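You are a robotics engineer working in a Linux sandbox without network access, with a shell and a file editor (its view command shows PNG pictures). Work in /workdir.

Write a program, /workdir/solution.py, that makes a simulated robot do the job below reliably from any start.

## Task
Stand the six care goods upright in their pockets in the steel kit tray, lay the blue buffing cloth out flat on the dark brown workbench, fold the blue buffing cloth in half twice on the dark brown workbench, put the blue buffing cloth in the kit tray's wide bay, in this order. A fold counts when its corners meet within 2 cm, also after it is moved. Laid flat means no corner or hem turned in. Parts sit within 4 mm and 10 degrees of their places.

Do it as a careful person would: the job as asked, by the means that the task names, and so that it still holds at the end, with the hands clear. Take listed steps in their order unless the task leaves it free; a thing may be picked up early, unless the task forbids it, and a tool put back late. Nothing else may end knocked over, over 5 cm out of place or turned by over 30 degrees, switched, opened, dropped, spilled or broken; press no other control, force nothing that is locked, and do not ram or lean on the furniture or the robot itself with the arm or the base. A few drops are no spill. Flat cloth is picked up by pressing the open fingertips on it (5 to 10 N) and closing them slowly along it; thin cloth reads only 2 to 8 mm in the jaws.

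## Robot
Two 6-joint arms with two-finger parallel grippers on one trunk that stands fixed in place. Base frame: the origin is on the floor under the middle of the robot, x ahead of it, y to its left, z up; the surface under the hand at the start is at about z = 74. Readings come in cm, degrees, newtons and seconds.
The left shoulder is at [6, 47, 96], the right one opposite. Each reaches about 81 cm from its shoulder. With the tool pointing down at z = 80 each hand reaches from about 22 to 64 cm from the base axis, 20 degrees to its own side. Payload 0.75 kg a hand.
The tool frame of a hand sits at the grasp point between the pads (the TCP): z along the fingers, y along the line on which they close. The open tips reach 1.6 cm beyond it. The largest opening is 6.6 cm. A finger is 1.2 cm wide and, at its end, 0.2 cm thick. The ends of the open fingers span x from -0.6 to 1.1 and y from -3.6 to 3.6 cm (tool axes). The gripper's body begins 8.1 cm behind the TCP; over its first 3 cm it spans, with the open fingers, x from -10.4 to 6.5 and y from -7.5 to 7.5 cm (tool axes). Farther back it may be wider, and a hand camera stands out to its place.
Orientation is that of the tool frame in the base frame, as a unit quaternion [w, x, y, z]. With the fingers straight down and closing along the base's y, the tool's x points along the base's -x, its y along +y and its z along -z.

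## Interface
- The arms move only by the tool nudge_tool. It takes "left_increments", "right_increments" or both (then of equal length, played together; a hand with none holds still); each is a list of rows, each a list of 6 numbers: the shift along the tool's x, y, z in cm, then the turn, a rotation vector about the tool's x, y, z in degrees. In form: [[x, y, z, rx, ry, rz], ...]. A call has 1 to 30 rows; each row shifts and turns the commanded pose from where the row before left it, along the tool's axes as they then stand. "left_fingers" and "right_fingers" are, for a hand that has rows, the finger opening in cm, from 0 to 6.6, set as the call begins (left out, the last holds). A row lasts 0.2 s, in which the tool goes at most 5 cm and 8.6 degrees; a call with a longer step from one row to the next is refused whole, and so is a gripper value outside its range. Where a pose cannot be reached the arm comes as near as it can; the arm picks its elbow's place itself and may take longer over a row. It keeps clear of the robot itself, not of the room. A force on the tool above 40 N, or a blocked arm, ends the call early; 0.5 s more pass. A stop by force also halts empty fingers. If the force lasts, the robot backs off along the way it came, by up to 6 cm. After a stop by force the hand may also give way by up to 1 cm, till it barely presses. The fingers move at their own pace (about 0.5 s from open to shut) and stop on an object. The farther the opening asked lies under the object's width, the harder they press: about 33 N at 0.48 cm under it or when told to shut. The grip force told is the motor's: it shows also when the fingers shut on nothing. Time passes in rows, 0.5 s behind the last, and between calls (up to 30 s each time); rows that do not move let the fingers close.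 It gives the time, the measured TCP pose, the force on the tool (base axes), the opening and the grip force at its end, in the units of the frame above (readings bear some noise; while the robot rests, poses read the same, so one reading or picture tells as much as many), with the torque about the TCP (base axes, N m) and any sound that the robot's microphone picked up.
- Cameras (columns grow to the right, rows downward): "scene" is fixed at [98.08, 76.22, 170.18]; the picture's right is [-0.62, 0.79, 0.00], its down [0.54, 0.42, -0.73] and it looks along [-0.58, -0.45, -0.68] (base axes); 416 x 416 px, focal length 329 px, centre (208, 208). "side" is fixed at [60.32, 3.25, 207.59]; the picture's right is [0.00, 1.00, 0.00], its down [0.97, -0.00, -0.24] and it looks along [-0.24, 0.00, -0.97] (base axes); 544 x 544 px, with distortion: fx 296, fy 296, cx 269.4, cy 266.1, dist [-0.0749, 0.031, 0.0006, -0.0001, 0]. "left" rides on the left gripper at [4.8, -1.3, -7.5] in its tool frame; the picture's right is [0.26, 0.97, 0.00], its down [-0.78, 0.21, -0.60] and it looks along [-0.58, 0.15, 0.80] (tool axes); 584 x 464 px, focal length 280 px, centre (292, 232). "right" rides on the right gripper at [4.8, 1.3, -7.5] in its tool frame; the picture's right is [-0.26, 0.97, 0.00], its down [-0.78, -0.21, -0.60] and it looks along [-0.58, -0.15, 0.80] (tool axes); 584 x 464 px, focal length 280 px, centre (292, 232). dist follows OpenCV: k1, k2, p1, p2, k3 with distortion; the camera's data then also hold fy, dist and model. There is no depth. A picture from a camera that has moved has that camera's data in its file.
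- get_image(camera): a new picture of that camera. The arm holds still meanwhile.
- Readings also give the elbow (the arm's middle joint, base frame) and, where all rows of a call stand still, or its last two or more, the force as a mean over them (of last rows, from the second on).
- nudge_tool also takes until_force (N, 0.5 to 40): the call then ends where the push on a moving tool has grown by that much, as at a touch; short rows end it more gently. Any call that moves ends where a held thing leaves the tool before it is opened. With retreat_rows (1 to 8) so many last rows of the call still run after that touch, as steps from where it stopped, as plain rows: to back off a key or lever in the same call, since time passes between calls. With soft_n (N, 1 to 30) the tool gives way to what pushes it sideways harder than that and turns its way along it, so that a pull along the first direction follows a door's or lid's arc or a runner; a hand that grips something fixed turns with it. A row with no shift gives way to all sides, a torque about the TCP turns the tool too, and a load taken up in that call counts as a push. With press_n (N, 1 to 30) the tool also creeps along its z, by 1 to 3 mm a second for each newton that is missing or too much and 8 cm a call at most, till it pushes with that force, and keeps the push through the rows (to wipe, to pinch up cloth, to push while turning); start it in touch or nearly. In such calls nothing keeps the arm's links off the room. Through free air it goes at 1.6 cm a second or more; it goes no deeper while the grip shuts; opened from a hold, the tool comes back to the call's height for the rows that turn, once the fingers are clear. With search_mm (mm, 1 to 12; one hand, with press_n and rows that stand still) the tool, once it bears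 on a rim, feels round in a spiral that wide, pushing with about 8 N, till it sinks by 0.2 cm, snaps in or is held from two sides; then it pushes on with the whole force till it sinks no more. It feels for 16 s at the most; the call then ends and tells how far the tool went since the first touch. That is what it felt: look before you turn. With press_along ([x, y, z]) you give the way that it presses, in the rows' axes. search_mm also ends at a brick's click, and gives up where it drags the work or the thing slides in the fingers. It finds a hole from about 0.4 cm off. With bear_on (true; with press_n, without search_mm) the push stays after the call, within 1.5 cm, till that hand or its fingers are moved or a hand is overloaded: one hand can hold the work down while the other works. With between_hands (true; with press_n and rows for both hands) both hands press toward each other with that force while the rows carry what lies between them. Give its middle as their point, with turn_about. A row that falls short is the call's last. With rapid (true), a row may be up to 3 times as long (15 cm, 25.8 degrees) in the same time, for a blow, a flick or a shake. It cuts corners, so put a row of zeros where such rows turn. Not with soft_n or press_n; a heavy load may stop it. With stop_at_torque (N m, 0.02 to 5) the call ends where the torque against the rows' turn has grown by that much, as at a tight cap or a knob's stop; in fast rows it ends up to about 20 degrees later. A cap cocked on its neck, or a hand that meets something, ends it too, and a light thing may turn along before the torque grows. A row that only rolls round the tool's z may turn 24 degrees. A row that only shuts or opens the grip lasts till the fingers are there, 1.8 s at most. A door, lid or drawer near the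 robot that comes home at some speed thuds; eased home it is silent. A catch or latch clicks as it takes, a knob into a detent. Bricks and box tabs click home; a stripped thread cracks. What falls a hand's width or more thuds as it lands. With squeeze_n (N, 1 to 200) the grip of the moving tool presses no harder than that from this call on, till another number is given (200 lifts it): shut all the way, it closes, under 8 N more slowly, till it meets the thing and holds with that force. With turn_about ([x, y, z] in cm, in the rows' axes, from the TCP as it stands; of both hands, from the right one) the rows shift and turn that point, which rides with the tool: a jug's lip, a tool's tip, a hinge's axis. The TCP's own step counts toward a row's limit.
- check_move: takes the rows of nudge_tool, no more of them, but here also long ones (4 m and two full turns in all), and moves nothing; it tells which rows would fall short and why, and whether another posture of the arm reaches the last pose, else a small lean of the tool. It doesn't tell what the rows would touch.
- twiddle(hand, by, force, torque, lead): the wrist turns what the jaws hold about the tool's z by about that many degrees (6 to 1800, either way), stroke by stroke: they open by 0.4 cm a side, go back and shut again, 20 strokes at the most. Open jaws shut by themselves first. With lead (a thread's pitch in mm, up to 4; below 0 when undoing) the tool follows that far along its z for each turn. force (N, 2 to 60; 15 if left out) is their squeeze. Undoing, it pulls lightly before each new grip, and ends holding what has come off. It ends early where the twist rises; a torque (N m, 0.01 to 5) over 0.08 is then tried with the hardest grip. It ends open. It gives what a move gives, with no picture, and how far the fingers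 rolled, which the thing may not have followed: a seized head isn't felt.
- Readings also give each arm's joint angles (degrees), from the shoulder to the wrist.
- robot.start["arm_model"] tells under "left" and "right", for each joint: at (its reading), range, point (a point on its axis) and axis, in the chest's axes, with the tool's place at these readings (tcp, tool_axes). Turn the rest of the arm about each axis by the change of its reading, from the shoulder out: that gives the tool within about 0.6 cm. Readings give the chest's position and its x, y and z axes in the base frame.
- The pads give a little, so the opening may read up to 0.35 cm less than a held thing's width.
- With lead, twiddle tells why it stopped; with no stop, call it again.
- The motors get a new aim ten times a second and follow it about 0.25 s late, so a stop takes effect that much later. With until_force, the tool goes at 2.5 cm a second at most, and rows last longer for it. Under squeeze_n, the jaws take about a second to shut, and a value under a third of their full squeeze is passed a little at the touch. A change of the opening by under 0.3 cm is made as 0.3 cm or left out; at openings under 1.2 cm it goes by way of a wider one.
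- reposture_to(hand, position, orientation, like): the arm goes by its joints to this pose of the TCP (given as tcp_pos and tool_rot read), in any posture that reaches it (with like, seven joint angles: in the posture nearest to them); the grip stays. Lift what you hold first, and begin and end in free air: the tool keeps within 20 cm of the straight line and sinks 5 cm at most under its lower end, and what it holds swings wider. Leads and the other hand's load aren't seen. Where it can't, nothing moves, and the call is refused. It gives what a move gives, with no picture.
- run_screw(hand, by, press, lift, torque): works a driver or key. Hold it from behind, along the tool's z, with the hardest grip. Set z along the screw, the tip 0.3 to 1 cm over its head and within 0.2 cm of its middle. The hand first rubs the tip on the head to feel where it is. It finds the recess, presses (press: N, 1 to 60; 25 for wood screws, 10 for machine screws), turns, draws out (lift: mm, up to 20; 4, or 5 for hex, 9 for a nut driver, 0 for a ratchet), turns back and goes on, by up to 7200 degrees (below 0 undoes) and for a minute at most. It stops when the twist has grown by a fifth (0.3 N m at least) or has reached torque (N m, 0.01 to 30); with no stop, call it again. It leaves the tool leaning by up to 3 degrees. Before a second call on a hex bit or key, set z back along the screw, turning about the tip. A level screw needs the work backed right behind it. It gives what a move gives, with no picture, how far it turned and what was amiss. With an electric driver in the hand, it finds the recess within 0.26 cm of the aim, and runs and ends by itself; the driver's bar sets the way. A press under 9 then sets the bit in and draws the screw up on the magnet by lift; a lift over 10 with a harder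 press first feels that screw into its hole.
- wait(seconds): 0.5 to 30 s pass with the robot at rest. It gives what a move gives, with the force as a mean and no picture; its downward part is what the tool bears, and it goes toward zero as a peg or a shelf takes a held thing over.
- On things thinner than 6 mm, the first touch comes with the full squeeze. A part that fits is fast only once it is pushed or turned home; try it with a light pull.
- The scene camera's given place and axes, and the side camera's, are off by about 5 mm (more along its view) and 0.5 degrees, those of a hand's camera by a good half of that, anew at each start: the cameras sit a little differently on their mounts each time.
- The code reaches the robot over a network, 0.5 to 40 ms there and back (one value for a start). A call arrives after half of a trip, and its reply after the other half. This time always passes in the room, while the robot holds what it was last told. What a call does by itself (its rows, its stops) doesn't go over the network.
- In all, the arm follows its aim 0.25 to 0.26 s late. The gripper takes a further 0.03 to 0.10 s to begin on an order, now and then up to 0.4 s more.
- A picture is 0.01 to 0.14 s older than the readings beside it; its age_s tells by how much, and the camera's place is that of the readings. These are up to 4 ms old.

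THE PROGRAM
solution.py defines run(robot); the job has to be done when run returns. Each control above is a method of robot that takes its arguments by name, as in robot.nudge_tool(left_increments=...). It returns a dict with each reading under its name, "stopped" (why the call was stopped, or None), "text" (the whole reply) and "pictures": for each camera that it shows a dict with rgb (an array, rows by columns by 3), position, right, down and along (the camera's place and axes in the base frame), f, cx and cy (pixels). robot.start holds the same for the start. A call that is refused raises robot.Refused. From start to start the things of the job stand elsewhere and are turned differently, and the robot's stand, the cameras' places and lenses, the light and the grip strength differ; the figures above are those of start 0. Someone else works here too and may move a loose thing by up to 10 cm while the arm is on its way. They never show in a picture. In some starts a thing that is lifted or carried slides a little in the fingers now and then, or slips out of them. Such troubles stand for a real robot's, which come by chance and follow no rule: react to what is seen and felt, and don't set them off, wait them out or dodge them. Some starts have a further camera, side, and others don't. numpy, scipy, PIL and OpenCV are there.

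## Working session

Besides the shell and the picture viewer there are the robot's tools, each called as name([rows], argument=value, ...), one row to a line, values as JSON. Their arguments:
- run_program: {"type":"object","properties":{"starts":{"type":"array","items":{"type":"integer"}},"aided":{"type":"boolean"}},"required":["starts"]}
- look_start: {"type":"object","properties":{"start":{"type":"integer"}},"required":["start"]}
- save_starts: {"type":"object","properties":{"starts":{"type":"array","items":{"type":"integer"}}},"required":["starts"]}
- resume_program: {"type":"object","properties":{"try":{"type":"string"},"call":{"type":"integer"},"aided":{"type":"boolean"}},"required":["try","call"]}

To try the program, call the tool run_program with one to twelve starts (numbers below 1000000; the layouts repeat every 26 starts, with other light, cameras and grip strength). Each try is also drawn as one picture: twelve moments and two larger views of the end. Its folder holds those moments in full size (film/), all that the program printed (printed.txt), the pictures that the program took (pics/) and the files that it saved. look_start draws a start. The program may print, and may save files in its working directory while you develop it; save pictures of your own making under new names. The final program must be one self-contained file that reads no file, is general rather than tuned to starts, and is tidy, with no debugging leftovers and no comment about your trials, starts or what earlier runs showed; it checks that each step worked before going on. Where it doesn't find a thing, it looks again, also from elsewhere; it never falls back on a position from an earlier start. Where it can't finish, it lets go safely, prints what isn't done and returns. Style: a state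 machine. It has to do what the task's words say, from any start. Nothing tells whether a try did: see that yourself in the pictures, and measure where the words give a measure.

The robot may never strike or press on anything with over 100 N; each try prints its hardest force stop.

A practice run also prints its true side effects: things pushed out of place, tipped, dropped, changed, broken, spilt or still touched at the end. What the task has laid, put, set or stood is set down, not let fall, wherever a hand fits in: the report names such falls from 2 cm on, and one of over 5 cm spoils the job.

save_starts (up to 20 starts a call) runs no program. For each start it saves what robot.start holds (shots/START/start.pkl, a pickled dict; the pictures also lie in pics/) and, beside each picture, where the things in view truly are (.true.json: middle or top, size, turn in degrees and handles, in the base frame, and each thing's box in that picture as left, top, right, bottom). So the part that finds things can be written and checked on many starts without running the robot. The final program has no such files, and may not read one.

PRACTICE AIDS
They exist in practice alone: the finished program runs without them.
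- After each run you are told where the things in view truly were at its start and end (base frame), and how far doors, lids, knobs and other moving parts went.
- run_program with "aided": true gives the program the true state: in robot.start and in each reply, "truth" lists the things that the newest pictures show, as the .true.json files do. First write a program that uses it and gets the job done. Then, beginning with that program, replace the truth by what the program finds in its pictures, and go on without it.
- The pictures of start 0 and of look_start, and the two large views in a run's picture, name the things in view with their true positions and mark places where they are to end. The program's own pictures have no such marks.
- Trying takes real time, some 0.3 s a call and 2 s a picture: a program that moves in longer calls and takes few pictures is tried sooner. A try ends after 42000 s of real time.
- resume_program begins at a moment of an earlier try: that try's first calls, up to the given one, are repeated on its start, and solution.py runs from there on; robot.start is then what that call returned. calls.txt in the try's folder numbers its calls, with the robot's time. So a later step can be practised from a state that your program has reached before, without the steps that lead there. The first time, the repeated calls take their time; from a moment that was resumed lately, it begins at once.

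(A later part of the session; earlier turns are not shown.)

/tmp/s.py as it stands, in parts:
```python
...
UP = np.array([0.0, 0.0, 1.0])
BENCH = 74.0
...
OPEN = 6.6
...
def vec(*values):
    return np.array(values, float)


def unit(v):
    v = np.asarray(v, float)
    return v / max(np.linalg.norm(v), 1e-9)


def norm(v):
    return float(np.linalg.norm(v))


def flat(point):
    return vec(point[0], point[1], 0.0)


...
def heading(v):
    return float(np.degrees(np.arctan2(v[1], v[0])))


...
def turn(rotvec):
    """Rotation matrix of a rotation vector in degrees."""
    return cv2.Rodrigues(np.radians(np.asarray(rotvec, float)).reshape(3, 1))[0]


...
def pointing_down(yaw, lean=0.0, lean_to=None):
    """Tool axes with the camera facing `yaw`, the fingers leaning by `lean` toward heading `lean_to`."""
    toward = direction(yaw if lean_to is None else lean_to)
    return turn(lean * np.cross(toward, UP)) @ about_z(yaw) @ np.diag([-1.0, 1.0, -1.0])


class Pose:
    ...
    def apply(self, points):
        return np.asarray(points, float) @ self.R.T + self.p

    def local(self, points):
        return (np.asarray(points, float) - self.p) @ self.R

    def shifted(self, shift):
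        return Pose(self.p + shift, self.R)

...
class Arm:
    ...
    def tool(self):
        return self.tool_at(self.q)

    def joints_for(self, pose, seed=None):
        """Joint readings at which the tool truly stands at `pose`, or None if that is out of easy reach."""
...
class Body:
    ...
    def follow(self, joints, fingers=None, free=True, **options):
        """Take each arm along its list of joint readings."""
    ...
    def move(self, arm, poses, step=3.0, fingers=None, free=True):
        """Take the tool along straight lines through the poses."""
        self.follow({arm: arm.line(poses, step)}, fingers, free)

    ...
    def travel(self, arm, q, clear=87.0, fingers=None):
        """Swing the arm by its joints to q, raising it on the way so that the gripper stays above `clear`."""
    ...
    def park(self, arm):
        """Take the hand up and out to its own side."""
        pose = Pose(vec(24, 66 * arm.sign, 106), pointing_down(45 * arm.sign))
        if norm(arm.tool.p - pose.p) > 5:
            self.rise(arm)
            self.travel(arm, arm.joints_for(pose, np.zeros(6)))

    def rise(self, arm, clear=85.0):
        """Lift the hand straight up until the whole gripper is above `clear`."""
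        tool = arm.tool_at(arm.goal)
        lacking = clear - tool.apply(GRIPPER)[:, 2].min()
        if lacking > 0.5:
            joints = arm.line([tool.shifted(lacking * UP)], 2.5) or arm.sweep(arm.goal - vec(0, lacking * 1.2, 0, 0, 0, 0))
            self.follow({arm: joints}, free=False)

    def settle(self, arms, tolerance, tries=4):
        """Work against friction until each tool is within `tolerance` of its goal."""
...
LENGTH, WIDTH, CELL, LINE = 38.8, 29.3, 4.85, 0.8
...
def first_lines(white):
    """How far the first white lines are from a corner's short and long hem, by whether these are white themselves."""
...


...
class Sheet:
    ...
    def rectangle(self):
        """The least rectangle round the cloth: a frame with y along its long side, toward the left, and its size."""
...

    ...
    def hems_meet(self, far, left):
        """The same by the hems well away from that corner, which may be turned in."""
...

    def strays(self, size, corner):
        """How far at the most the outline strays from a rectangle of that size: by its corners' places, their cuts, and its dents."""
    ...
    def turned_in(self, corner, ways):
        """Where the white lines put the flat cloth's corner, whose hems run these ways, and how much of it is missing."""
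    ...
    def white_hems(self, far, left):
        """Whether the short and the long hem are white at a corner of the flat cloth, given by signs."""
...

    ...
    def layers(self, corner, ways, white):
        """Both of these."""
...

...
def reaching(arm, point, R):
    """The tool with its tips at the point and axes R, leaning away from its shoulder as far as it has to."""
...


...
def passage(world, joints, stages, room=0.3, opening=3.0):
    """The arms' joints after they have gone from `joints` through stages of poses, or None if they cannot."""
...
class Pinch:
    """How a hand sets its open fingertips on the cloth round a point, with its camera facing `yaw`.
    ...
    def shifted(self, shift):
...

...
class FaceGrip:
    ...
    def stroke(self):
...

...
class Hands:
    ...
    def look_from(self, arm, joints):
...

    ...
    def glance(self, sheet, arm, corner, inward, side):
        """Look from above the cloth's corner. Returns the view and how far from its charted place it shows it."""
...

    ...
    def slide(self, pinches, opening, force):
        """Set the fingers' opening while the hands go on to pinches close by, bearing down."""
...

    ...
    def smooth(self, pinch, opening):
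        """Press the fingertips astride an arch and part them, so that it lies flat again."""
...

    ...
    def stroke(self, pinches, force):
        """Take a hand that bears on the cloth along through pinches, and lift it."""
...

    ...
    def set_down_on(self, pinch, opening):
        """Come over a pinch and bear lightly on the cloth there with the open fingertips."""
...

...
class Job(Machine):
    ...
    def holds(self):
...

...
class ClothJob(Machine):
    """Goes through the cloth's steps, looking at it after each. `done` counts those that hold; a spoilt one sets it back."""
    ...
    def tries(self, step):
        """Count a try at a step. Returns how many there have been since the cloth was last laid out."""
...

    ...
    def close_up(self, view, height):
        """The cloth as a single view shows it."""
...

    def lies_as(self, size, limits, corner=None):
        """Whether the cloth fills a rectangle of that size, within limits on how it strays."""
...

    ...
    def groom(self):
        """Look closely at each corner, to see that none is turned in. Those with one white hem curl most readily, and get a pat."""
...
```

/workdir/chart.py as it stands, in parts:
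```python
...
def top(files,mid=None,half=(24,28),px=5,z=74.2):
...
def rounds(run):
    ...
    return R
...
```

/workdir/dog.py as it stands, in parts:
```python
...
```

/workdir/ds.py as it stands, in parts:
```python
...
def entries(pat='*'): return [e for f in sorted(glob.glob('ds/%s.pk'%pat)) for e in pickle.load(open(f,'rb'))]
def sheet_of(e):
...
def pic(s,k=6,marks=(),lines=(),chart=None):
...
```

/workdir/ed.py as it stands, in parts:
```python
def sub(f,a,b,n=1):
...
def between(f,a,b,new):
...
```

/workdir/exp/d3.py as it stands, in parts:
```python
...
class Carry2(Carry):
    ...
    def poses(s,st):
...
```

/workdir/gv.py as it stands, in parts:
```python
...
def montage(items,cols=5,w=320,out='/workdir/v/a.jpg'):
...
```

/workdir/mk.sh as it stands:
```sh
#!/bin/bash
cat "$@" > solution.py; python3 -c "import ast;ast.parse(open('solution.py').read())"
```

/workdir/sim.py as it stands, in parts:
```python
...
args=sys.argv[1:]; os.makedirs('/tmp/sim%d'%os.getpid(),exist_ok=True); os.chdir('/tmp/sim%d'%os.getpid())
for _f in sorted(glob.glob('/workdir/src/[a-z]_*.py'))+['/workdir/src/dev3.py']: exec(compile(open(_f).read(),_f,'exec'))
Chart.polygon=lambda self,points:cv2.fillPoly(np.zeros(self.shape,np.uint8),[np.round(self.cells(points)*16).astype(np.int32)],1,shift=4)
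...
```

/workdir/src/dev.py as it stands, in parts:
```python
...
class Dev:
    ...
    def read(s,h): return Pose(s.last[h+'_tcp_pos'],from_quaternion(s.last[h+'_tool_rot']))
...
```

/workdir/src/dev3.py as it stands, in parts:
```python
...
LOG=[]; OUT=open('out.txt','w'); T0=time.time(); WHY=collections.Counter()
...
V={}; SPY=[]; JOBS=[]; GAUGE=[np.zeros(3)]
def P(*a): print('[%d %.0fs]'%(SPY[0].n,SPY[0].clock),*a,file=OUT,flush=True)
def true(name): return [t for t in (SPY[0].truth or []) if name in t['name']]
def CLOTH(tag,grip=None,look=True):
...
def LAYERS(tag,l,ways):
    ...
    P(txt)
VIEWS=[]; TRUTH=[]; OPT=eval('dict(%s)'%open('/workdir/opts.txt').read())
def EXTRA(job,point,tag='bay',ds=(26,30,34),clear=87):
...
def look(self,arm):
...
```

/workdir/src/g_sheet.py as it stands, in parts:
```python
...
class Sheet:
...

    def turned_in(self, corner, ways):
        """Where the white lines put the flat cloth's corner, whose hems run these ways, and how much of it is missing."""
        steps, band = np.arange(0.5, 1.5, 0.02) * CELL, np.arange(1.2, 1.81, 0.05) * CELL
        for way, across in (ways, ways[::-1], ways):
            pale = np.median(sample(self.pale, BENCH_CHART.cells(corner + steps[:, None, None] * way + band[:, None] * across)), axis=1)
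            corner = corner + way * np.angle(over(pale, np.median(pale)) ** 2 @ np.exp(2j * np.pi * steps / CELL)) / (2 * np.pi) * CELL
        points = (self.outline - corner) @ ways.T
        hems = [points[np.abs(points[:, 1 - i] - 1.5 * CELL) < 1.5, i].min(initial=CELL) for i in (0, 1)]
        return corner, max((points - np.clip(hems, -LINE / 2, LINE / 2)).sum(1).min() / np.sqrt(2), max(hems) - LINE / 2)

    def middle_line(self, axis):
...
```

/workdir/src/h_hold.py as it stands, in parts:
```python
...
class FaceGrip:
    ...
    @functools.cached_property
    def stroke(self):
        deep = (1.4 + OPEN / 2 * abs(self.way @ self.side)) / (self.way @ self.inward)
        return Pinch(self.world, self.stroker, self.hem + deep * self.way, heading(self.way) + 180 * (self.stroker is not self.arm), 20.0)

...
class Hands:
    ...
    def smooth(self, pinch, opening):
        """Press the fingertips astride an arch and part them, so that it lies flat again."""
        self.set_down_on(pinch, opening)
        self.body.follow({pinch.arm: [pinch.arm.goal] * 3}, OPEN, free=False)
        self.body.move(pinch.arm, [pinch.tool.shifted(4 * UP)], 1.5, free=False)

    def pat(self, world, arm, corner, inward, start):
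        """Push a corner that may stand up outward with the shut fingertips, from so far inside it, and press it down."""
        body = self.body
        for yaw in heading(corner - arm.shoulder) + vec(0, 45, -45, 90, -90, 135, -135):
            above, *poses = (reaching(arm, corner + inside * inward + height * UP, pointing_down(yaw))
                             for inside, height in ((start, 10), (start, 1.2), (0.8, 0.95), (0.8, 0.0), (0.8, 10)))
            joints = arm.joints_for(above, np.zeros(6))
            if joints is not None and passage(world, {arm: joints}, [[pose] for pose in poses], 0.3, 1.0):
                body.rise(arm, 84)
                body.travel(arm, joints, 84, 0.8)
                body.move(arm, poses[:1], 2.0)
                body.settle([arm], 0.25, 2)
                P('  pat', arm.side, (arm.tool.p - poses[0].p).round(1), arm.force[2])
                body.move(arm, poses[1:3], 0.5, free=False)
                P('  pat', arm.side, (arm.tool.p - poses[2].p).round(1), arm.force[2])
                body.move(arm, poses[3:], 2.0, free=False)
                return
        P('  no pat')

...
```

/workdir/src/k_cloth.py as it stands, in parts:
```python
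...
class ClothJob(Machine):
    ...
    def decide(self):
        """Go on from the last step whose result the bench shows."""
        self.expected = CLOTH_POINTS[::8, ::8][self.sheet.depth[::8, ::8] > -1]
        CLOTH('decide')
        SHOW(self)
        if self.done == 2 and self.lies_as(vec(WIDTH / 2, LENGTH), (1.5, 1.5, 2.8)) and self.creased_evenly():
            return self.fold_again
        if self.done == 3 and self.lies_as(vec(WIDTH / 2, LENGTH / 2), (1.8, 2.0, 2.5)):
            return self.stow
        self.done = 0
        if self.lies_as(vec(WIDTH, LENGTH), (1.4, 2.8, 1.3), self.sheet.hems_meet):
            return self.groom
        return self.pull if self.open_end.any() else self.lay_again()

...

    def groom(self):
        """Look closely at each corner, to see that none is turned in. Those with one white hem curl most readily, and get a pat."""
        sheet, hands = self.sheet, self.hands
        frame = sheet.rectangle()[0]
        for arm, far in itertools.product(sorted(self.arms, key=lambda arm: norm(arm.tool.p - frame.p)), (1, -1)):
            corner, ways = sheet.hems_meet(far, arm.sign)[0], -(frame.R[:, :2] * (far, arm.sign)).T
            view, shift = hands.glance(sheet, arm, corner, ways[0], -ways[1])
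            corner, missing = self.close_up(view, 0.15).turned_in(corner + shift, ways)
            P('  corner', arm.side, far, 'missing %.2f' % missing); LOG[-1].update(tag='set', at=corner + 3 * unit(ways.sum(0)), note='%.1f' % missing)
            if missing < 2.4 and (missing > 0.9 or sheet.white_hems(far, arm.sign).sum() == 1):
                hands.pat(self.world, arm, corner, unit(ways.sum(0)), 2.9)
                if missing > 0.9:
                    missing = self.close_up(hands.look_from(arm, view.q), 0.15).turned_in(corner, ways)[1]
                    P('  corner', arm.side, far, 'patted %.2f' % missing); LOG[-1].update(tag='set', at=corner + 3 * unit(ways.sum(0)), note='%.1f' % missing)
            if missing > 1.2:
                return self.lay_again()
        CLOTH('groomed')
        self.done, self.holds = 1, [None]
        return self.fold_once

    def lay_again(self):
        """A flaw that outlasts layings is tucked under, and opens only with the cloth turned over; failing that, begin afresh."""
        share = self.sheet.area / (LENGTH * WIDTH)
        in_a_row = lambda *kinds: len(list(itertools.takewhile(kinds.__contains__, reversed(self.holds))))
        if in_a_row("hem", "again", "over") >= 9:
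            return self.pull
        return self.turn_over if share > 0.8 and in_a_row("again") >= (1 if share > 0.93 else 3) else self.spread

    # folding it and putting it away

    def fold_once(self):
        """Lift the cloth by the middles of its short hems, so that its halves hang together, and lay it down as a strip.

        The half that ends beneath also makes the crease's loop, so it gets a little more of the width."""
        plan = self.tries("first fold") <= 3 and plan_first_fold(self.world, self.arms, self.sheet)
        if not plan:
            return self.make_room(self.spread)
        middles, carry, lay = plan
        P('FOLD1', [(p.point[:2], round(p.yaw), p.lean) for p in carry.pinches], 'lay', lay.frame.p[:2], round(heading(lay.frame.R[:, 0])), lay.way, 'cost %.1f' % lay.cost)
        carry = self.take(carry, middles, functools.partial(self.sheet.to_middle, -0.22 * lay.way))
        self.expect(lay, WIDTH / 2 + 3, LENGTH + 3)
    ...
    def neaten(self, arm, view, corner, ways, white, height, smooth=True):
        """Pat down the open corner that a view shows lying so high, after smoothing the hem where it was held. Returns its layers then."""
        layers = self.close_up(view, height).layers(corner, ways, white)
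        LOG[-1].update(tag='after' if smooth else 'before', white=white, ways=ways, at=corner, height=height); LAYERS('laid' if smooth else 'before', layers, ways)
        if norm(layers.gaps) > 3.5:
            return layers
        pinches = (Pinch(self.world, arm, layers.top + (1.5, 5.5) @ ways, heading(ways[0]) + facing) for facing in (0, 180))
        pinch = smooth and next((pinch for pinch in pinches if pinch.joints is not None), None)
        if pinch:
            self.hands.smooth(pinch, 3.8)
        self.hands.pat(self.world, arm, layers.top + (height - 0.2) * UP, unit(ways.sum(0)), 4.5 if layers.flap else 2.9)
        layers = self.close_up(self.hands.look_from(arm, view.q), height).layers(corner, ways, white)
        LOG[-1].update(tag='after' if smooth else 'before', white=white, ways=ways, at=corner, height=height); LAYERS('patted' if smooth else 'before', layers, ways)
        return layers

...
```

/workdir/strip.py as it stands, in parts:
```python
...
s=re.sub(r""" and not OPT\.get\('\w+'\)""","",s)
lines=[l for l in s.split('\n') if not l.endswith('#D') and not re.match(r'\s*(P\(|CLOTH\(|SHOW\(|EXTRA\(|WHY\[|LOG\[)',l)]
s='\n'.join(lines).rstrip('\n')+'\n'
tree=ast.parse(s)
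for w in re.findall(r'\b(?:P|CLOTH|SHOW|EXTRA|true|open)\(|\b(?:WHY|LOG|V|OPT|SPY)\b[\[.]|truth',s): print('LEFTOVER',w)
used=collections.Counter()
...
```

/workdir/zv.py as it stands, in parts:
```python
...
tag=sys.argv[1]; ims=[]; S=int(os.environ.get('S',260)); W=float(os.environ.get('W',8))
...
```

View /workdir/v/a.jpg

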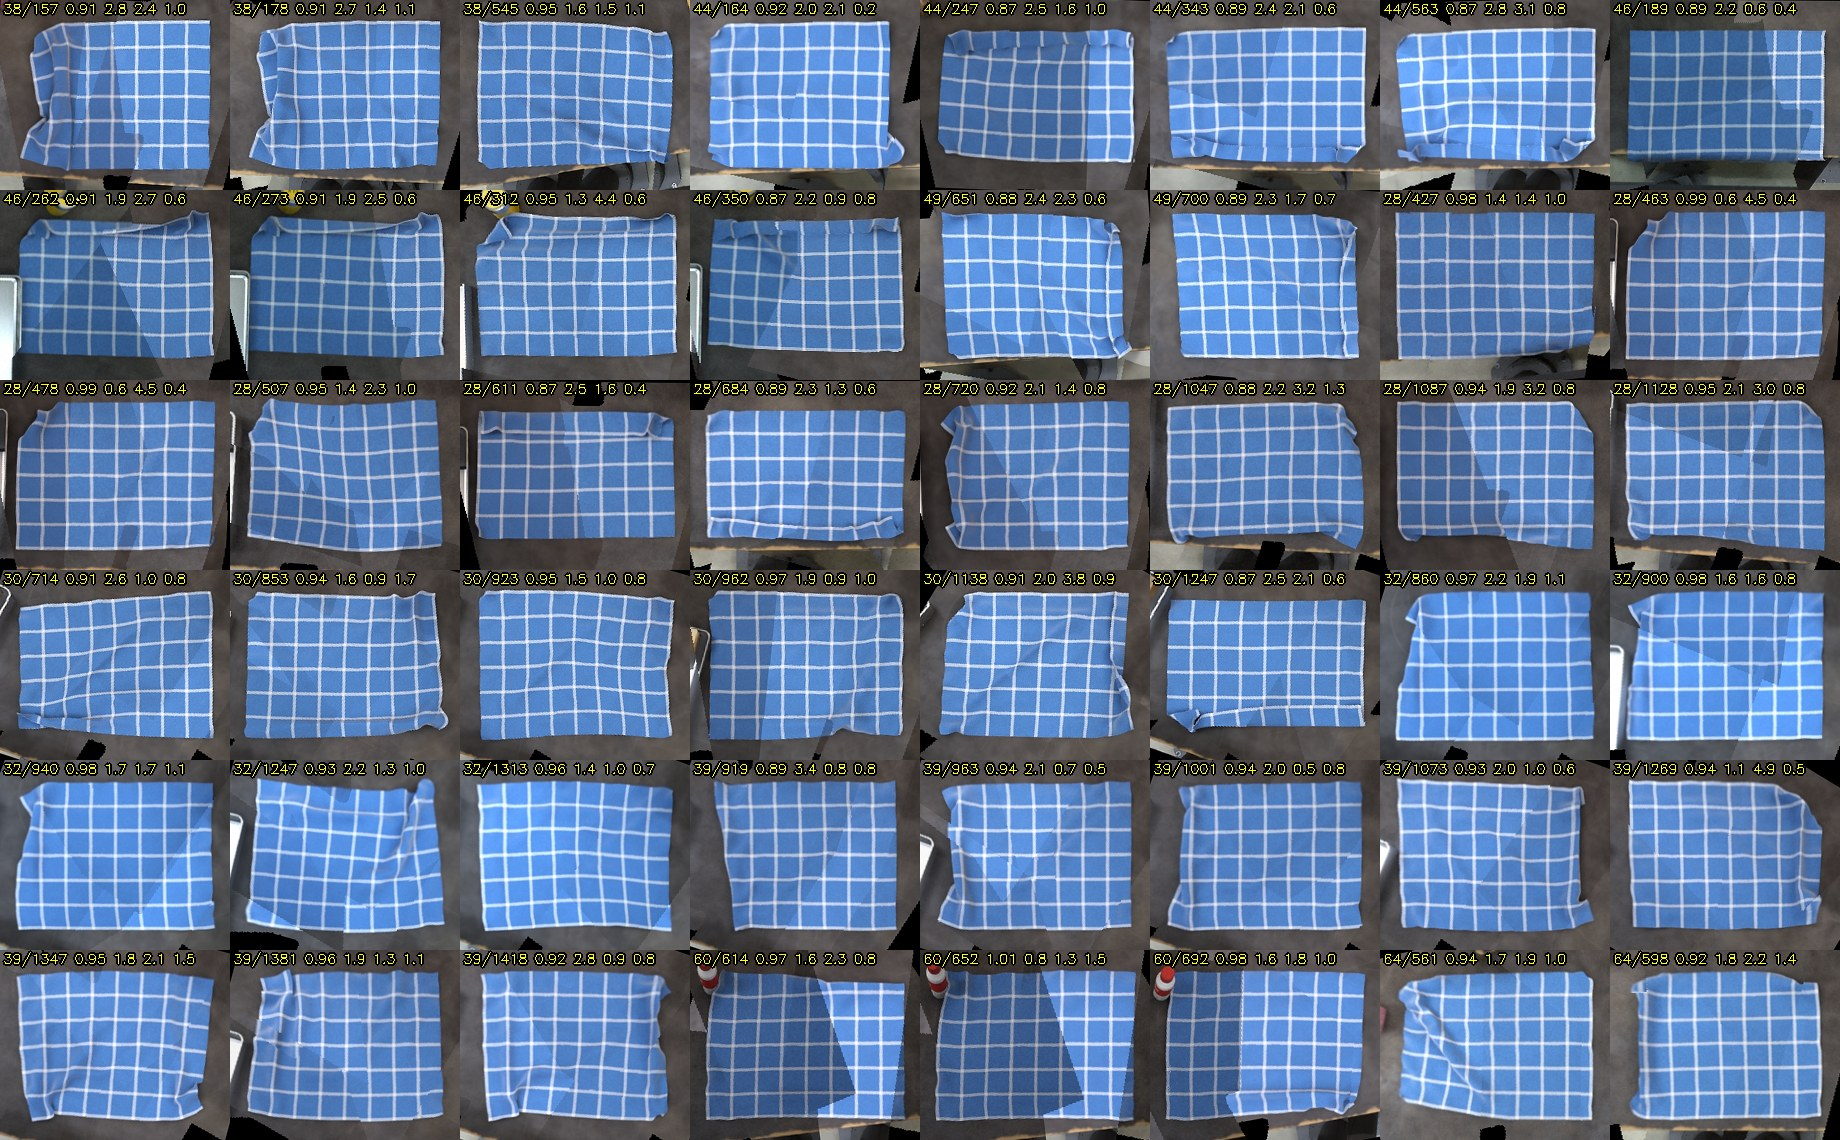

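```bash
cd /workdir && cat > t.py <<'EOF'
from chart import *
it=[]
for run in ('1001','1003','1004','1005','1006'):
    R=rounds(run)
    for i in range(1,len(R)):
        e,last=R[i]
        if R[i-1][1]=='turn_over' and last=='spread' and 'fold_once' not in e['next'][:3]:
            im,m=top(e['pics'],half=(19,24),px=7); it.append((im,'%s %d >%s'%(run[-1],e['t'],e['next'][1][:2])))
print(len(it)); montage(it[:42],7,270)
EOF
python3 t.py
```

```text
32
```

View /workdir/v/a.jpg

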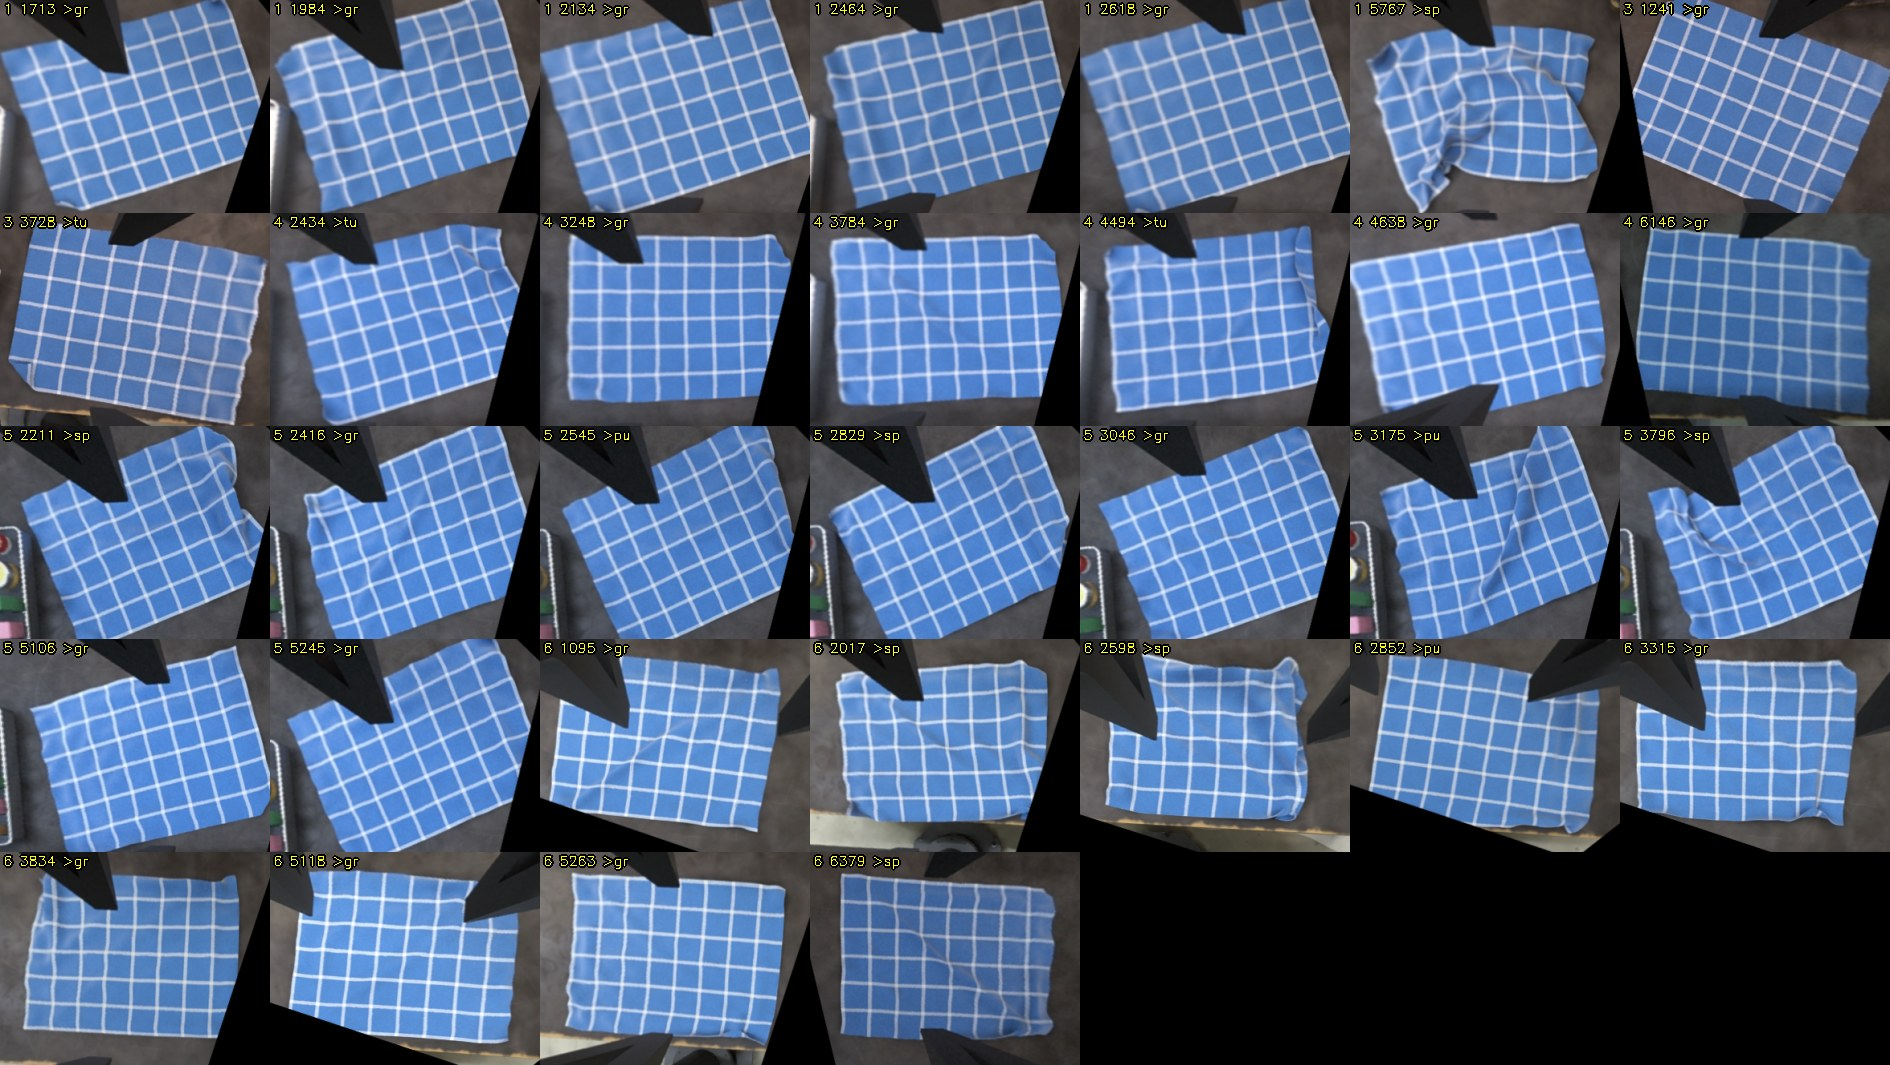

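```bash
cd /workdir && python3 dog.py | awk '{t=$3+0; if (t<700) print}' | cut -c1-150; cat > t.py <<'EOF'
exec(open('ds.py').read())
it=[]; T={}
for e in entries():
    if e['run'] not in T: T[e['run']]={int(m[1]):int(m[2]) for m in re.finditer(r'\[(\d+) (\d+)s\]',open('runs/%s/out.txt'%e['run']).read())}
    t=T[e['run']][e['n']]; sh=e['area']/LENGTH/WIDTH
    if sh<0.86 or t>640: continue
    s=sheet_of(e); st=s.strays(vec(WIDTH,LENGTH),s.hems_meet); ok=(st<(1.4,1.6,1.3)).all()
    if not ok: it.append((pic(s,7),'%s %ds %.1f %.1f %.1f'%(s.name,t,*st)))
print(len(it)); montage(it[:30],6,310,'v/a.jpg')
EOF
python3 t.py
```

```text
175_start45 233 428s top 75.6 ['c3 in 4.8 z 1.3'] ck [233]
175_start45 268 488s top 75.3 ['c3 in 2.5 z 1.3'] ck [268]
175_start45 304 546s top 75.4 ['c3 in 2.2 z 1.4'] ck [304]
175_start45 367 669s top 75.3 ['c3 in 3.1 z 1.3'] ck [367]
179_start44 207 384s top 76.0 ['c3 in 2.7 z 2.0'] ck [207]
179_start44 284 527s top 75.2 ['c3 in 3.5 z 0.1'] ck [284]
179_start44 309 573s top 74.9 ['c3 in 3.1 z -1.2'] ck [309]
179_start46 158 304s top 75.5 ['c3 in 2.1 z 0.1'] ck [158]
180_start28 427 599s top 75.3 ['c3 in 3.1 z -0.8'] ck [427]
180_start28 463 668s top 76.4 ['c1 in 8.3 z 0.1'] ck [463]
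181_start64 329 599s top 75.7 ['c3 in 2.9 z 1.7'] ck [329]
202_start73 443 607s top 75.5 ['c3 in 2.1 z 0.1'] ck [443]
205_start46 175 342s top 75.5 ['c3 in 2.1 z 0.1'] ck [175]
18
```

View /workdir/v/a.jpg

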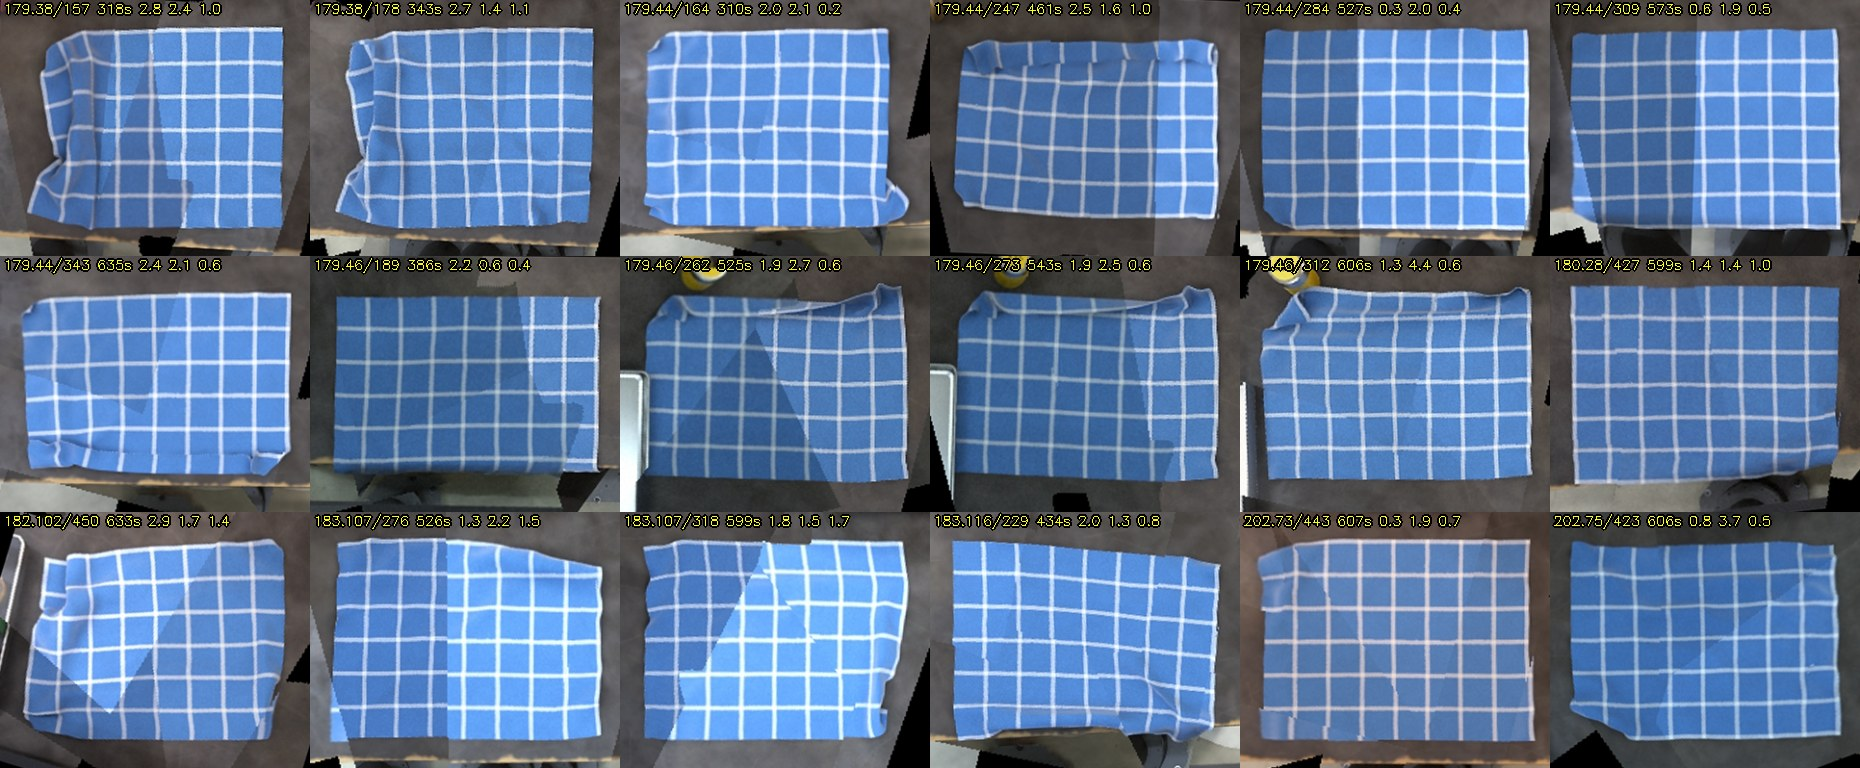

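```bash
cd /workdir && sed -n '/^class Body/,$p' src/c_arm.py | sed -n '60,215p'; sed -n '/^class Machine/,/^class Job/p' src/j_job.py
```

```text
        """Take each arm along its list of joint readings."""
        if any(path is None for path in joints.values()):
            raise Trouble("the hand cannot go there")
        before = {arm: arm.q for arm in joints}
        self.send({arm: arm.rows_along(path) for arm, path in joints.items()}, fingers, **options)
        if free:
            for arm in joints:
                arm.learn_give(np.abs(arm.q - before[arm]) > 1.5)

    def move(self, arm, poses, step=3.0, fingers=None, free=True):
        """Take the tool along straight lines through the poses."""
        self.follow({arm: arm.line(poses, step)}, fingers, free)

    def move_both(self, poses, step=3.0, fingers=None, free=True):
        """Take several tools along straight lines through their poses, in step with each other."""
        joints = {arm: [arm.goal] for arm in poses}
        for stage in zip(*poses.values()):
            count = max(arm.pieces(arm.tool_at(joints[arm][-1]), pose, step) for arm, pose in zip(poses, stage))
            for arm, pose in zip(poses, stage):
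                part = arm.line([pose], step, count, joints[arm][-1])
                if part is None:
                    raise Trouble("the %s hand cannot go there" % arm.side)
                joints[arm] += part
        self.follow({arm: path[1:] for arm, path in joints.items()}, fingers, free)

    def travel(self, arm, q, clear=87.0, fingers=None):
        """Swing the arm by its joints to q, raising it on the way so that the gripper stays above `clear`."""
        if q is None:
            raise Trouble("the %s hand cannot go there" % arm.side)
        lowest = lambda joints: arm.tool_at(joints).apply(GRIPPER)[:, 2].min()
        clear = min(clear, lowest(arm.goal) - 0.3, lowest(q) - 0.3)
        for raised in (0, 6, 12, 18, 26, 36):
            middle = (arm.goal + q) / 2 - vec(0, raised, 0, 0, 0, 0)
            path = arm.sweep(middle) + arm.sweep(q, middle) if raised else arm.sweep(q)
            if min(lowest(joints) for joints in path) >= clear:
                break
        self.follow({arm: path}, fingers)

    def park(self, arm):
        """Take the hand up and out to its own side."""
        pose = Pose(vec(24, 66 * arm.sign, 106), pointing_down(45 * arm.sign))
        if norm(arm.tool.p - pose.p) > 5:
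            self.rise(arm)
            self.travel(arm, arm.joints_for(pose, np.zeros(6)))

    def rise(self, arm, clear=85.0):
        """Lift the hand straight up until the whole gripper is above `clear`."""
        tool = arm.tool_at(arm.goal)
        lacking = clear - tool.apply(GRIPPER)[:, 2].min()
        if lacking > 0.5:
            joints = arm.line([tool.shifted(lacking * UP)], 2.5) or arm.sweep(arm.goal - vec(0, lacking * 1.2, 0, 0, 0, 0))
            self.follow({arm: joints}, free=False)

    def settle(self, arms, tolerance, tries=4):
        """Work against friction until each tool is within `tolerance` of its goal."""
        for _ in range(tries):
            rows = {}
            for arm in arms:
                miss = arm.goal - arm.q
                if norm(arm.tool.apply([0, 0, 3]) - arm.tool_at(arm.goal).apply([0, 0, 3])) > tolerance:
                    turned = (np.abs(miss) > 0.12) & (miss * arm.drift < 0)
                    wanted = np.where(turned, np.sign(miss), arm.drift)
                    aim = arm.aim + np.clip(miss, -3, 3) * 0.9 + 0.6 * arm.give[:, 1] * (wanted - arm.drift)
                    arm.drift = wanted
                    rows[arm] = [arm.row_to(aim)]
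            if not rows:
                return
            self.send(rows)

    def fingers(self, arms, opening, **options):
        """Open or shut the fingers, with the joints eased first so that the jolt does not move them on."""
        for arm in arms:
            arm.drift = np.zeros(6)
        self.send({arm: [arm.row_to(arm.aim_for(arm.goal, arm.drift))] for arm in arms})
        self.set_fingers(arms, opening, **options)

    def set_fingers(self, arms, opening, **options):
        self.send({arm: [[0.0] * 6] for arm in arms}, opening, **options)

    def wait(self, seconds):
        self.note(self.robot.wait(seconds=seconds))

    def picture(self, camera):
        view = View(self.robot.get_image(camera=camera)["pictures"][camera])
        tints = self.bench_tints.setdefault(camera, [])
        if len(tints) < 12:
            tints += [tint for tint in [view.measure_bench()] if tint is not None]
        if tints:
            view.bench_tint = np.median(tints, axis=0)
        return view

    def look(self, arm):
        """A picture from a hand's camera at its calibrated pose, with the fingers masked."""
        view = self.picture(arm.side)
        view.q = arm.q.copy()
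        view.pose = arm.camera_at(arm.q)[0]
        tool = arm.tool
        for side in (-1, 1):
            view.hide(tool.apply(finger_points(side, arm.opening)), 18 if arm.mount is arm.given_mount else 6)
        return view


def fit_mount(arm, views):
    """The camera's true place on the gripper, from the open fingers' outline in several pictures."""
    view = copy.copy(views[0])
    brightest = np.percentile([v.shade for v in views], 80, axis=0).astype(np.float32)
    points, tangents, outward = finger_edges(OPEN)
    fault = np.zeros(6)
    for reach in (24, 14, 8, 4, 3):
        view.pose = arm.given_mount.moved(fault)
        pixels, normals = view.normals(points, tangents, outward)
        steps, values = profiles(brightest, pixels, normals, reach + 1)
        offsets, found = peaks(steps[1:-1], values[:, 2:] - values[:, :-2], 0.05, 0.4, np.diff(np.exp(values))[:, 1:])
        edges = pixels + offsets[:, None] * normals

        def misses(x):
            seen = view.pixels(arm.given_mount.moved(x).local(points))
            return ((seen - edges) * normals).sum(1)[found] / (reach / 4)

        fault = robust_fit(misses, fault, spread(0.3, 0.3, 0.4, 0.3, 0.3, 0.3))[0]
    return arm.given_mount.moved(fault)
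class Machine:
    """A state machine. Each state is a method that returns the next one; after trouble, `recover` names it."""

    def __init__(self, body):
        self.body, self.attempts = body, collections.Counter()
        self.left, self.right = self.arms = body.arms

    def run(self, state):
        while state:
            print("%5.0f s  %s" % (self.body.clock, state.__name__))
            try:
                state = state()
            except Exception as trouble:
                print("Trouble: %s" % trouble)
                state = self.recover(state)

    def attempt(self, what, limit):
        """Count a try at something; false once it has been tried too often."""
        self.attempts[what] += 1
        return self.attempts[what] <= limit


class Job(Machine):
```

```bash
cd /workdir && cat > t.py <<'EOF'
exec(open('ds.py').read())
c=collections.Counter(); rows=[]
for e in entries():
    if e['area']/LENGTH/WIDTH<0.9 or e['true'] is None: continue
    s=sheet_of(e); st=s.strays(vec(WIDTH,LENGTH),s.hems_meet)
    if not (st<(1.9,4.8,1.8)).all(): continue
    f=s.rectangle()[0]; l=f.local(s.true[2]); 
    if np.abs(np.abs(l[:,:2])-(14.6,19.4)).max()>9: continue
    w=s.white_hems(*np.sign(l[0,:2])); c[bool((st<(1.4,2.8,1.3)).all()),tuple(w.tolist())]+=1
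    if not w.all(): print(s.name,st,w)
print(c)
EOF
python3 t.py
```

```text
179.46/273 [1.87 2.47 0.57] [ True False]
Counter({(True, (True, True)): 116, (False, (True, True)): 33, (False, (True, False)): 1})
```

```bash
cd /workdir && cat > t.py <<'EOF'
from ed import *
between('h','    def pat(self','    def stroke(self','''    def trace(self, world, arm, point, inward, stations):
        """Lead the shut fingertips through stations, each so far inward from a point and so high above it, if the hand fits there."""
        body, other = self.body, self.body.other(arm)
        for lean, yaw in itertools.product((0, 7, 14), heading(point - arm.shoulder) + vec(0, 45, -45, 90, -90, 135, -135)):
            above, *poses = (reaching(arm, point + inside * inward + height * UP, turn(vec(0, lean, 0)) @ pointing_down(yaw))
                             for inside, height in ((stations[0][0], 10), *stations, (stations[-1][0], 10)))
            joints = arm.joints_for(above, np.zeros(6))
            if joints is not None and passage(world, {arm: joints, other: other.goal}, [[pose] for pose in poses], 0.3, 1.0):
                body.rise(arm, 84)
                body.travel(arm, joints, 84, 0.8)
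                body.move(arm, poses[:1], 2.0)
                body.settle([arm], 0.25, 2)
                P('  pat', arm.side, lean, (arm.tool.p - poses[0].p).round(1), arm.force[2])
                body.move(arm, poses[1:-1], 0.7, free=False)
                P('  pat', arm.side, (arm.tool.p - poses[-2].p).round(1), arm.force[2])
                body.move(arm, poses[-1:], 2.0, free=False)
                return
        P('  no pat')

    def pat(self, world, arm, corner, inward, start):
        """Sweep a corner that may stand up or lie folded over outward, from so far inside it, and press it down."""
        self.trace(world, arm, corner, inward, ((start, 1.1), (start - 0.7, 0.9), (0.8, 0.9), (0.8, 0.0)))

''')
sub('h','''        self.set_down_on(pinch, opening)
        self.body.follow({pinch.arm: [pinch.arm.goal] * 3}, OPEN, free=False)
        self.body.move(pinch.arm, [pinch.tool.shifted(4 * UP)], 1.5, free=False)
''','''        self.set_down_on(pinch, opening)
        self.body.follow({pinch.arm: [pinch.arm.goal] * 3}, OPEN, free=False)
        self.body.move(pinch.arm, [pinch.tool.shifted(4 * UP)], 1.5, free=False)

    def smooth_along(self, world, arm, point, way):
        """The same at a point, with the fingers parting that way, if the hand reaches it."""
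        pinches = [Pinch(world, arm, point, heading(way) + facing) for facing in (90, -90)]
        pinches = [pinch for pinch in pinches if pinch.joints is not None]
        if pinches:
            self.smooth(min(pinches, key=lambda pinch: abs(pinch.joints[5] - arm.goal[5])), 3.6)
''')
sub('g','''    def turned_in(self, corner, ways):
        """Where the white lines put the flat cloth's corner, whose hems run these ways, and how much of it is missing."""''',
'''    def turned_in(self, corner, ways, white):
        """Where the white lines put the flat cloth's corner, whose long and short hems run these ways, and how much of it is missing."""''')
sub('g','''        points = (self.outline - corner) @ ways.T
        hems = [points[np.abs(points[:, 1 - i] - 1.5 * CELL) < 1.5, i].min(initial=CELL) for i in (0, 1)]
        return corner, max((points - np.clip(hems, -LINE / 2, LINE / 2)).sum(1).min() / np.sqrt(2), max(hems) - LINE / 2)
''','''        corner = corner + (CELL - first_lines(white)) @ ways
        points = (self.outline - corner) @ ways.T
        hems = [points[np.abs(points[:, 1 - i] - 1.5 * CELL) < 1.5, i].min(initial=CELL) for i in (0, 1)]
        P('  hems', np.round(hems, 2), white)
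        return corner, max((points - np.clip(hems, -0.3, 0.3)).sum(1).min() / np.sqrt(2), max(hems))
''')
between('k','    def groom(self','    # folding it and putting','''    def groom(self):
        """Look closely at each corner, and mend those that are turned in."""
        sheet, missing = self.sheet, []
        frame = sheet.rectangle()[0]
        for arm, far in itertools.product(sorted(self.arms, key=lambda arm: norm(arm.tool.p - frame.p)), (1, -1)):
            corner, ways = sheet.hems_meet(far, arm.sign)[0], -(frame.R[:, 1::-1] * (arm.sign, far)).T
            view, shift = self.hands.glance(sheet, arm, corner, ways[1], -ways[0])
            missing.append(self.mend(arm, view, corner + shift, ways, sheet.white_hems(far, arm.sign)))
        CLOTH('groomed')
        self.done = int(max(missing) < 1.2)
        self.holds = [None if self.done else "over" if self.holds[-1] == "over" else "tucked"]
        return self.inspect

    def mend(self, arm, view, corner, ways, white):
        """Sweep out the corner that a view shows, and smooth its hems if that is not enough. Returns how much of it is still missing.

        A corner with one white hem curls most readily, and gets a pat in any case."""
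        hands, inward = self.hands, unit(ways.sum(0))
        corner, missing = self.close_up(view, 0.15).turned_in(corner, ways, white)
        CORNER('seen', arm, corner, inward, missing)
        if missing < 0.9 and white.sum() == 1:
            hands.pat(self.world, arm, corner, inward, 3.6)
        for hems, tolerable in (((), 0.9), ((ways, ways[::-1]), 1.2)):
            if missing < tolerable:
                break
            for way, across in hems:
                hands.smooth_along(self.world, arm, corner + 4.6 * way + 2.4 * across, way)
            hands.pat(self.world, arm, corner, inward, min(2 * missing + 2.4, 11))
            corner, missing = self.close_up(hands.look_from(arm, view.q), 0.15).turned_in(corner, ways, white)
            CORNER('smoothed' if hems else 'swept', arm, corner, inward, missing)
        return missing

    def wipe(self):
        """Hold the cloth down with one hand, and wipe the short hem that lies the worse outward with the other."""
        sheet, hands = self.sheet, self.hands
        frame, size = sheet.rectangle()
        arm, holder = sorted(self.arms, key=lambda arm: -arm.sign * V.get('end', 1))
        pins = [Pinch(self.world, holder, frame.apply((0, 11 * holder.sign, 0)), heading(frame.R[:, 0]) + facing) for facing in (90, -90)]
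        pin = min(pins, key=lambda pin: pin.cost)
        self.body.park(arm)
        hands.set_down_on(pin, OPEN)
        hands.slide([pin], None, 8)
        for x in V.get('xs', (0, 10, -10)):
            hem = frame.apply((x, arm.sign * (LENGTH - size[1] / 2), 0))
            hands.trace(self.world, arm, hem, unit(pin.point - hem), V.get('path', ((11, 1.1), (11, 0.0), (0, 0.0))))
            EXTRA(self, arm, hem)
        self.body.rise(holder)
        return self.inspect

    def lay_again(self):
        """A flaw that outlasts layings is tucked under, and opens only with the cloth turned over; failing that, begin afresh."""
        share, last = self.sheet.area / (LENGTH * WIDTH), self.holds[-1]
        in_a_row = lambda *kinds: len(list(itertools.takewhile(kinds.__contains__, reversed(self.holds))))
        if last != "over" and in_a_row("hem", "again", "over") >= 9:
            return self.pull
        return self.turn_over if last == "tucked" or share > 0.8 and in_a_row("again") >= (1 if share > 0.93 else 3) else self.spread

''')
sub('k','''        self.done = 0
        if self.lies_as(vec(WIDTH, LENGTH), (1.4, 2.8, 1.3), self.sheet.hems_meet):
            return self.groom
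''','''        if self.done == 1 and self.lies_as(vec(WIDTH, LENGTH), (1.4, 2.0, 1.3), self.sheet.hems_meet):
            return self.fold_once
        self.done = 0
        mendable = (1.4, 2.8, 1.3) if self.holds[-1] == "over" else (1.6, 4.6, 1.6)
        if self.lies_as(vec(WIDTH, LENGTH), mendable, self.sheet.hems_meet) and self.holds[-1] != "tucked" and self.tries("groom") <= 3:
            return self.groom
''')
sub('k','''        pinches = (Pinch(self.world, arm, layers.top + (1.5, 5.5) @ ways, heading(ways[0]) + facing) for facing in (0, 180))
        pinch = smooth and next((pinch for pinch in pinches if pinch.joints is not None), None)
        if pinch:
            self.hands.smooth(pinch, 3.8)
''','''        if smooth:
            self.hands.smooth_along(self.world, arm, layers.top + (1.5, 5.5) @ ways, ways[1])
''')
sub('src/dev3.py','VIEWS=[]; TRUTH','''def CORNER(tag,arm,corner,inward,missing):
    LOG[-1].update(tag='set',at=corner+3*inward,note='%s %.1f'%(tag[:2],missing)); txt=''
    if true('blue'):
        c=np.array(true('blue')[0]['own_corners']); k=np.linalg.norm(c-corner,axis=1).argmin(); txt='| c%d in %.1f z %.1f'%(k,48.6-norm(flat(c[k]-c[k-2])),c[k,2]-BENCH); LOG[-1]['note']+=' '+txt[2:]
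    P('CORNER',tag,arm.side,corner[:2].round(1),'missing %.2f'%missing,txt)
VIEWS=[]; TRUTH''')
sub('strip.py',r'SHOW\(|EXTRA',r'SHOW\(|CORNER\(|EXTRA'); sub('strip.py','SHOW|EXTRA','SHOW|CORNER|LAYERS|EXTRA')
open('exp/hook.py','w').write('''
def EXTRA(s,arm,at): s.body.look(arm); LOG[-1].update(tag='set',at=at,note='wiped')
_d2=ClothJob.decide
def decide(s): _d2(s); return getattr(s,V['then'].pop(0)) if V.get('then') else None
ClothJob.decide=decide; ClothJob.recover=lambda s,t:None
''')
EOF
python3 t.py; ./mk.sh src/[a-k]_*.py src/dev3.py exp/hook.py; printf "state='wipe',end=1\nstate='groom'" > variants.txt; cat zv.py; cat lg.sh; ls runs/179_start38/ck_1* runs/179_start44/ck_1*
```

```text
# zv.py TAG RUN.. : close crops of tagged hand views round LOG 'at'
import sys,pickle,glob,cv2,numpy as np,os
tag=sys.argv[1]; ims=[]; S=int(os.environ.get('S',260)); W=float(os.environ.get('W',8))
for r in sys.argv[2:]:
  for d in sorted(glob.glob('runs/%s*'%r)):
    L=pickle.load(open(d+'/log.pkl','rb'))['log']; pics=sorted(glob.glob(d+'/pics/*.png'))
    for s in('left','right'):
        for e,p in zip([e for e in L if e['side']==s][::-1],[p for p in pics if p.endswith('_%s.png'%s)][::-1]):
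            if e.get('tag','').startswith(tag) and 'at' in e:
                l=e['pose'][1].T@(e['at']-e['pose'][0]); u=280*l[:2]/l[2]+(292,232); h=280*W/l[2]; k=S/2/h
                im=cv2.warpAffine(cv2.imread(p),np.array([[k,0,S/2-k*u[0]],[0,k,S/2-k*u[1]]]),(S,S),flags=cv2.INTER_CUBIC); im=(255*(im/255.)**0.8).astype(np.uint8)
                cv2.putText(im,'%s@%d %s'%(d.split('/')[1].replace('start',''),e['n'],e.get('note','')),(2,14),0,0.45,(0,255,255),1); ims.append((d,e['n'],im))
ims=[i[2] for i in sorted(ims,key=lambda i:i[:2])][int(os.environ.get('A',0)):][:int(os.environ.get('M',60))]; n=int(os.environ.get('N',7)); rows=[]
while ims: part=ims[:n]; ims=ims[n:]; rows.append(np.hstack(part+[part[0]*0]*(n-len(part))))
cv2.imwrite('v/b.jpg',np.vstack(rows),[cv2.IMWRITE_JPEG_QUALITY,88])
for r in "$@"; do echo "== $r"; grep -h "behind\|raised\|ahead\|LAYERS\|TRUE decide\|centre\|rest\|shut\|TROUBLE\|covered\|NEAT\|BAY\|real\|opening\|no pat\|STOPPED\|VARIANT\|FINAL\|short\|  in \|TRUE arch" runs/${r}_*/out.txt | sed 's/ [0-9]*s\]/]/; s/\[\[.*\]\]//' | cut -c1-170; done
runs/179_start38/ck_123.pkz
runs/179_start38/ck_157.pkz
runs/179_start38/ck_178.pkz
runs/179_start44/ck_129.pkz
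runs/179_start44/ck_164.pkz
```

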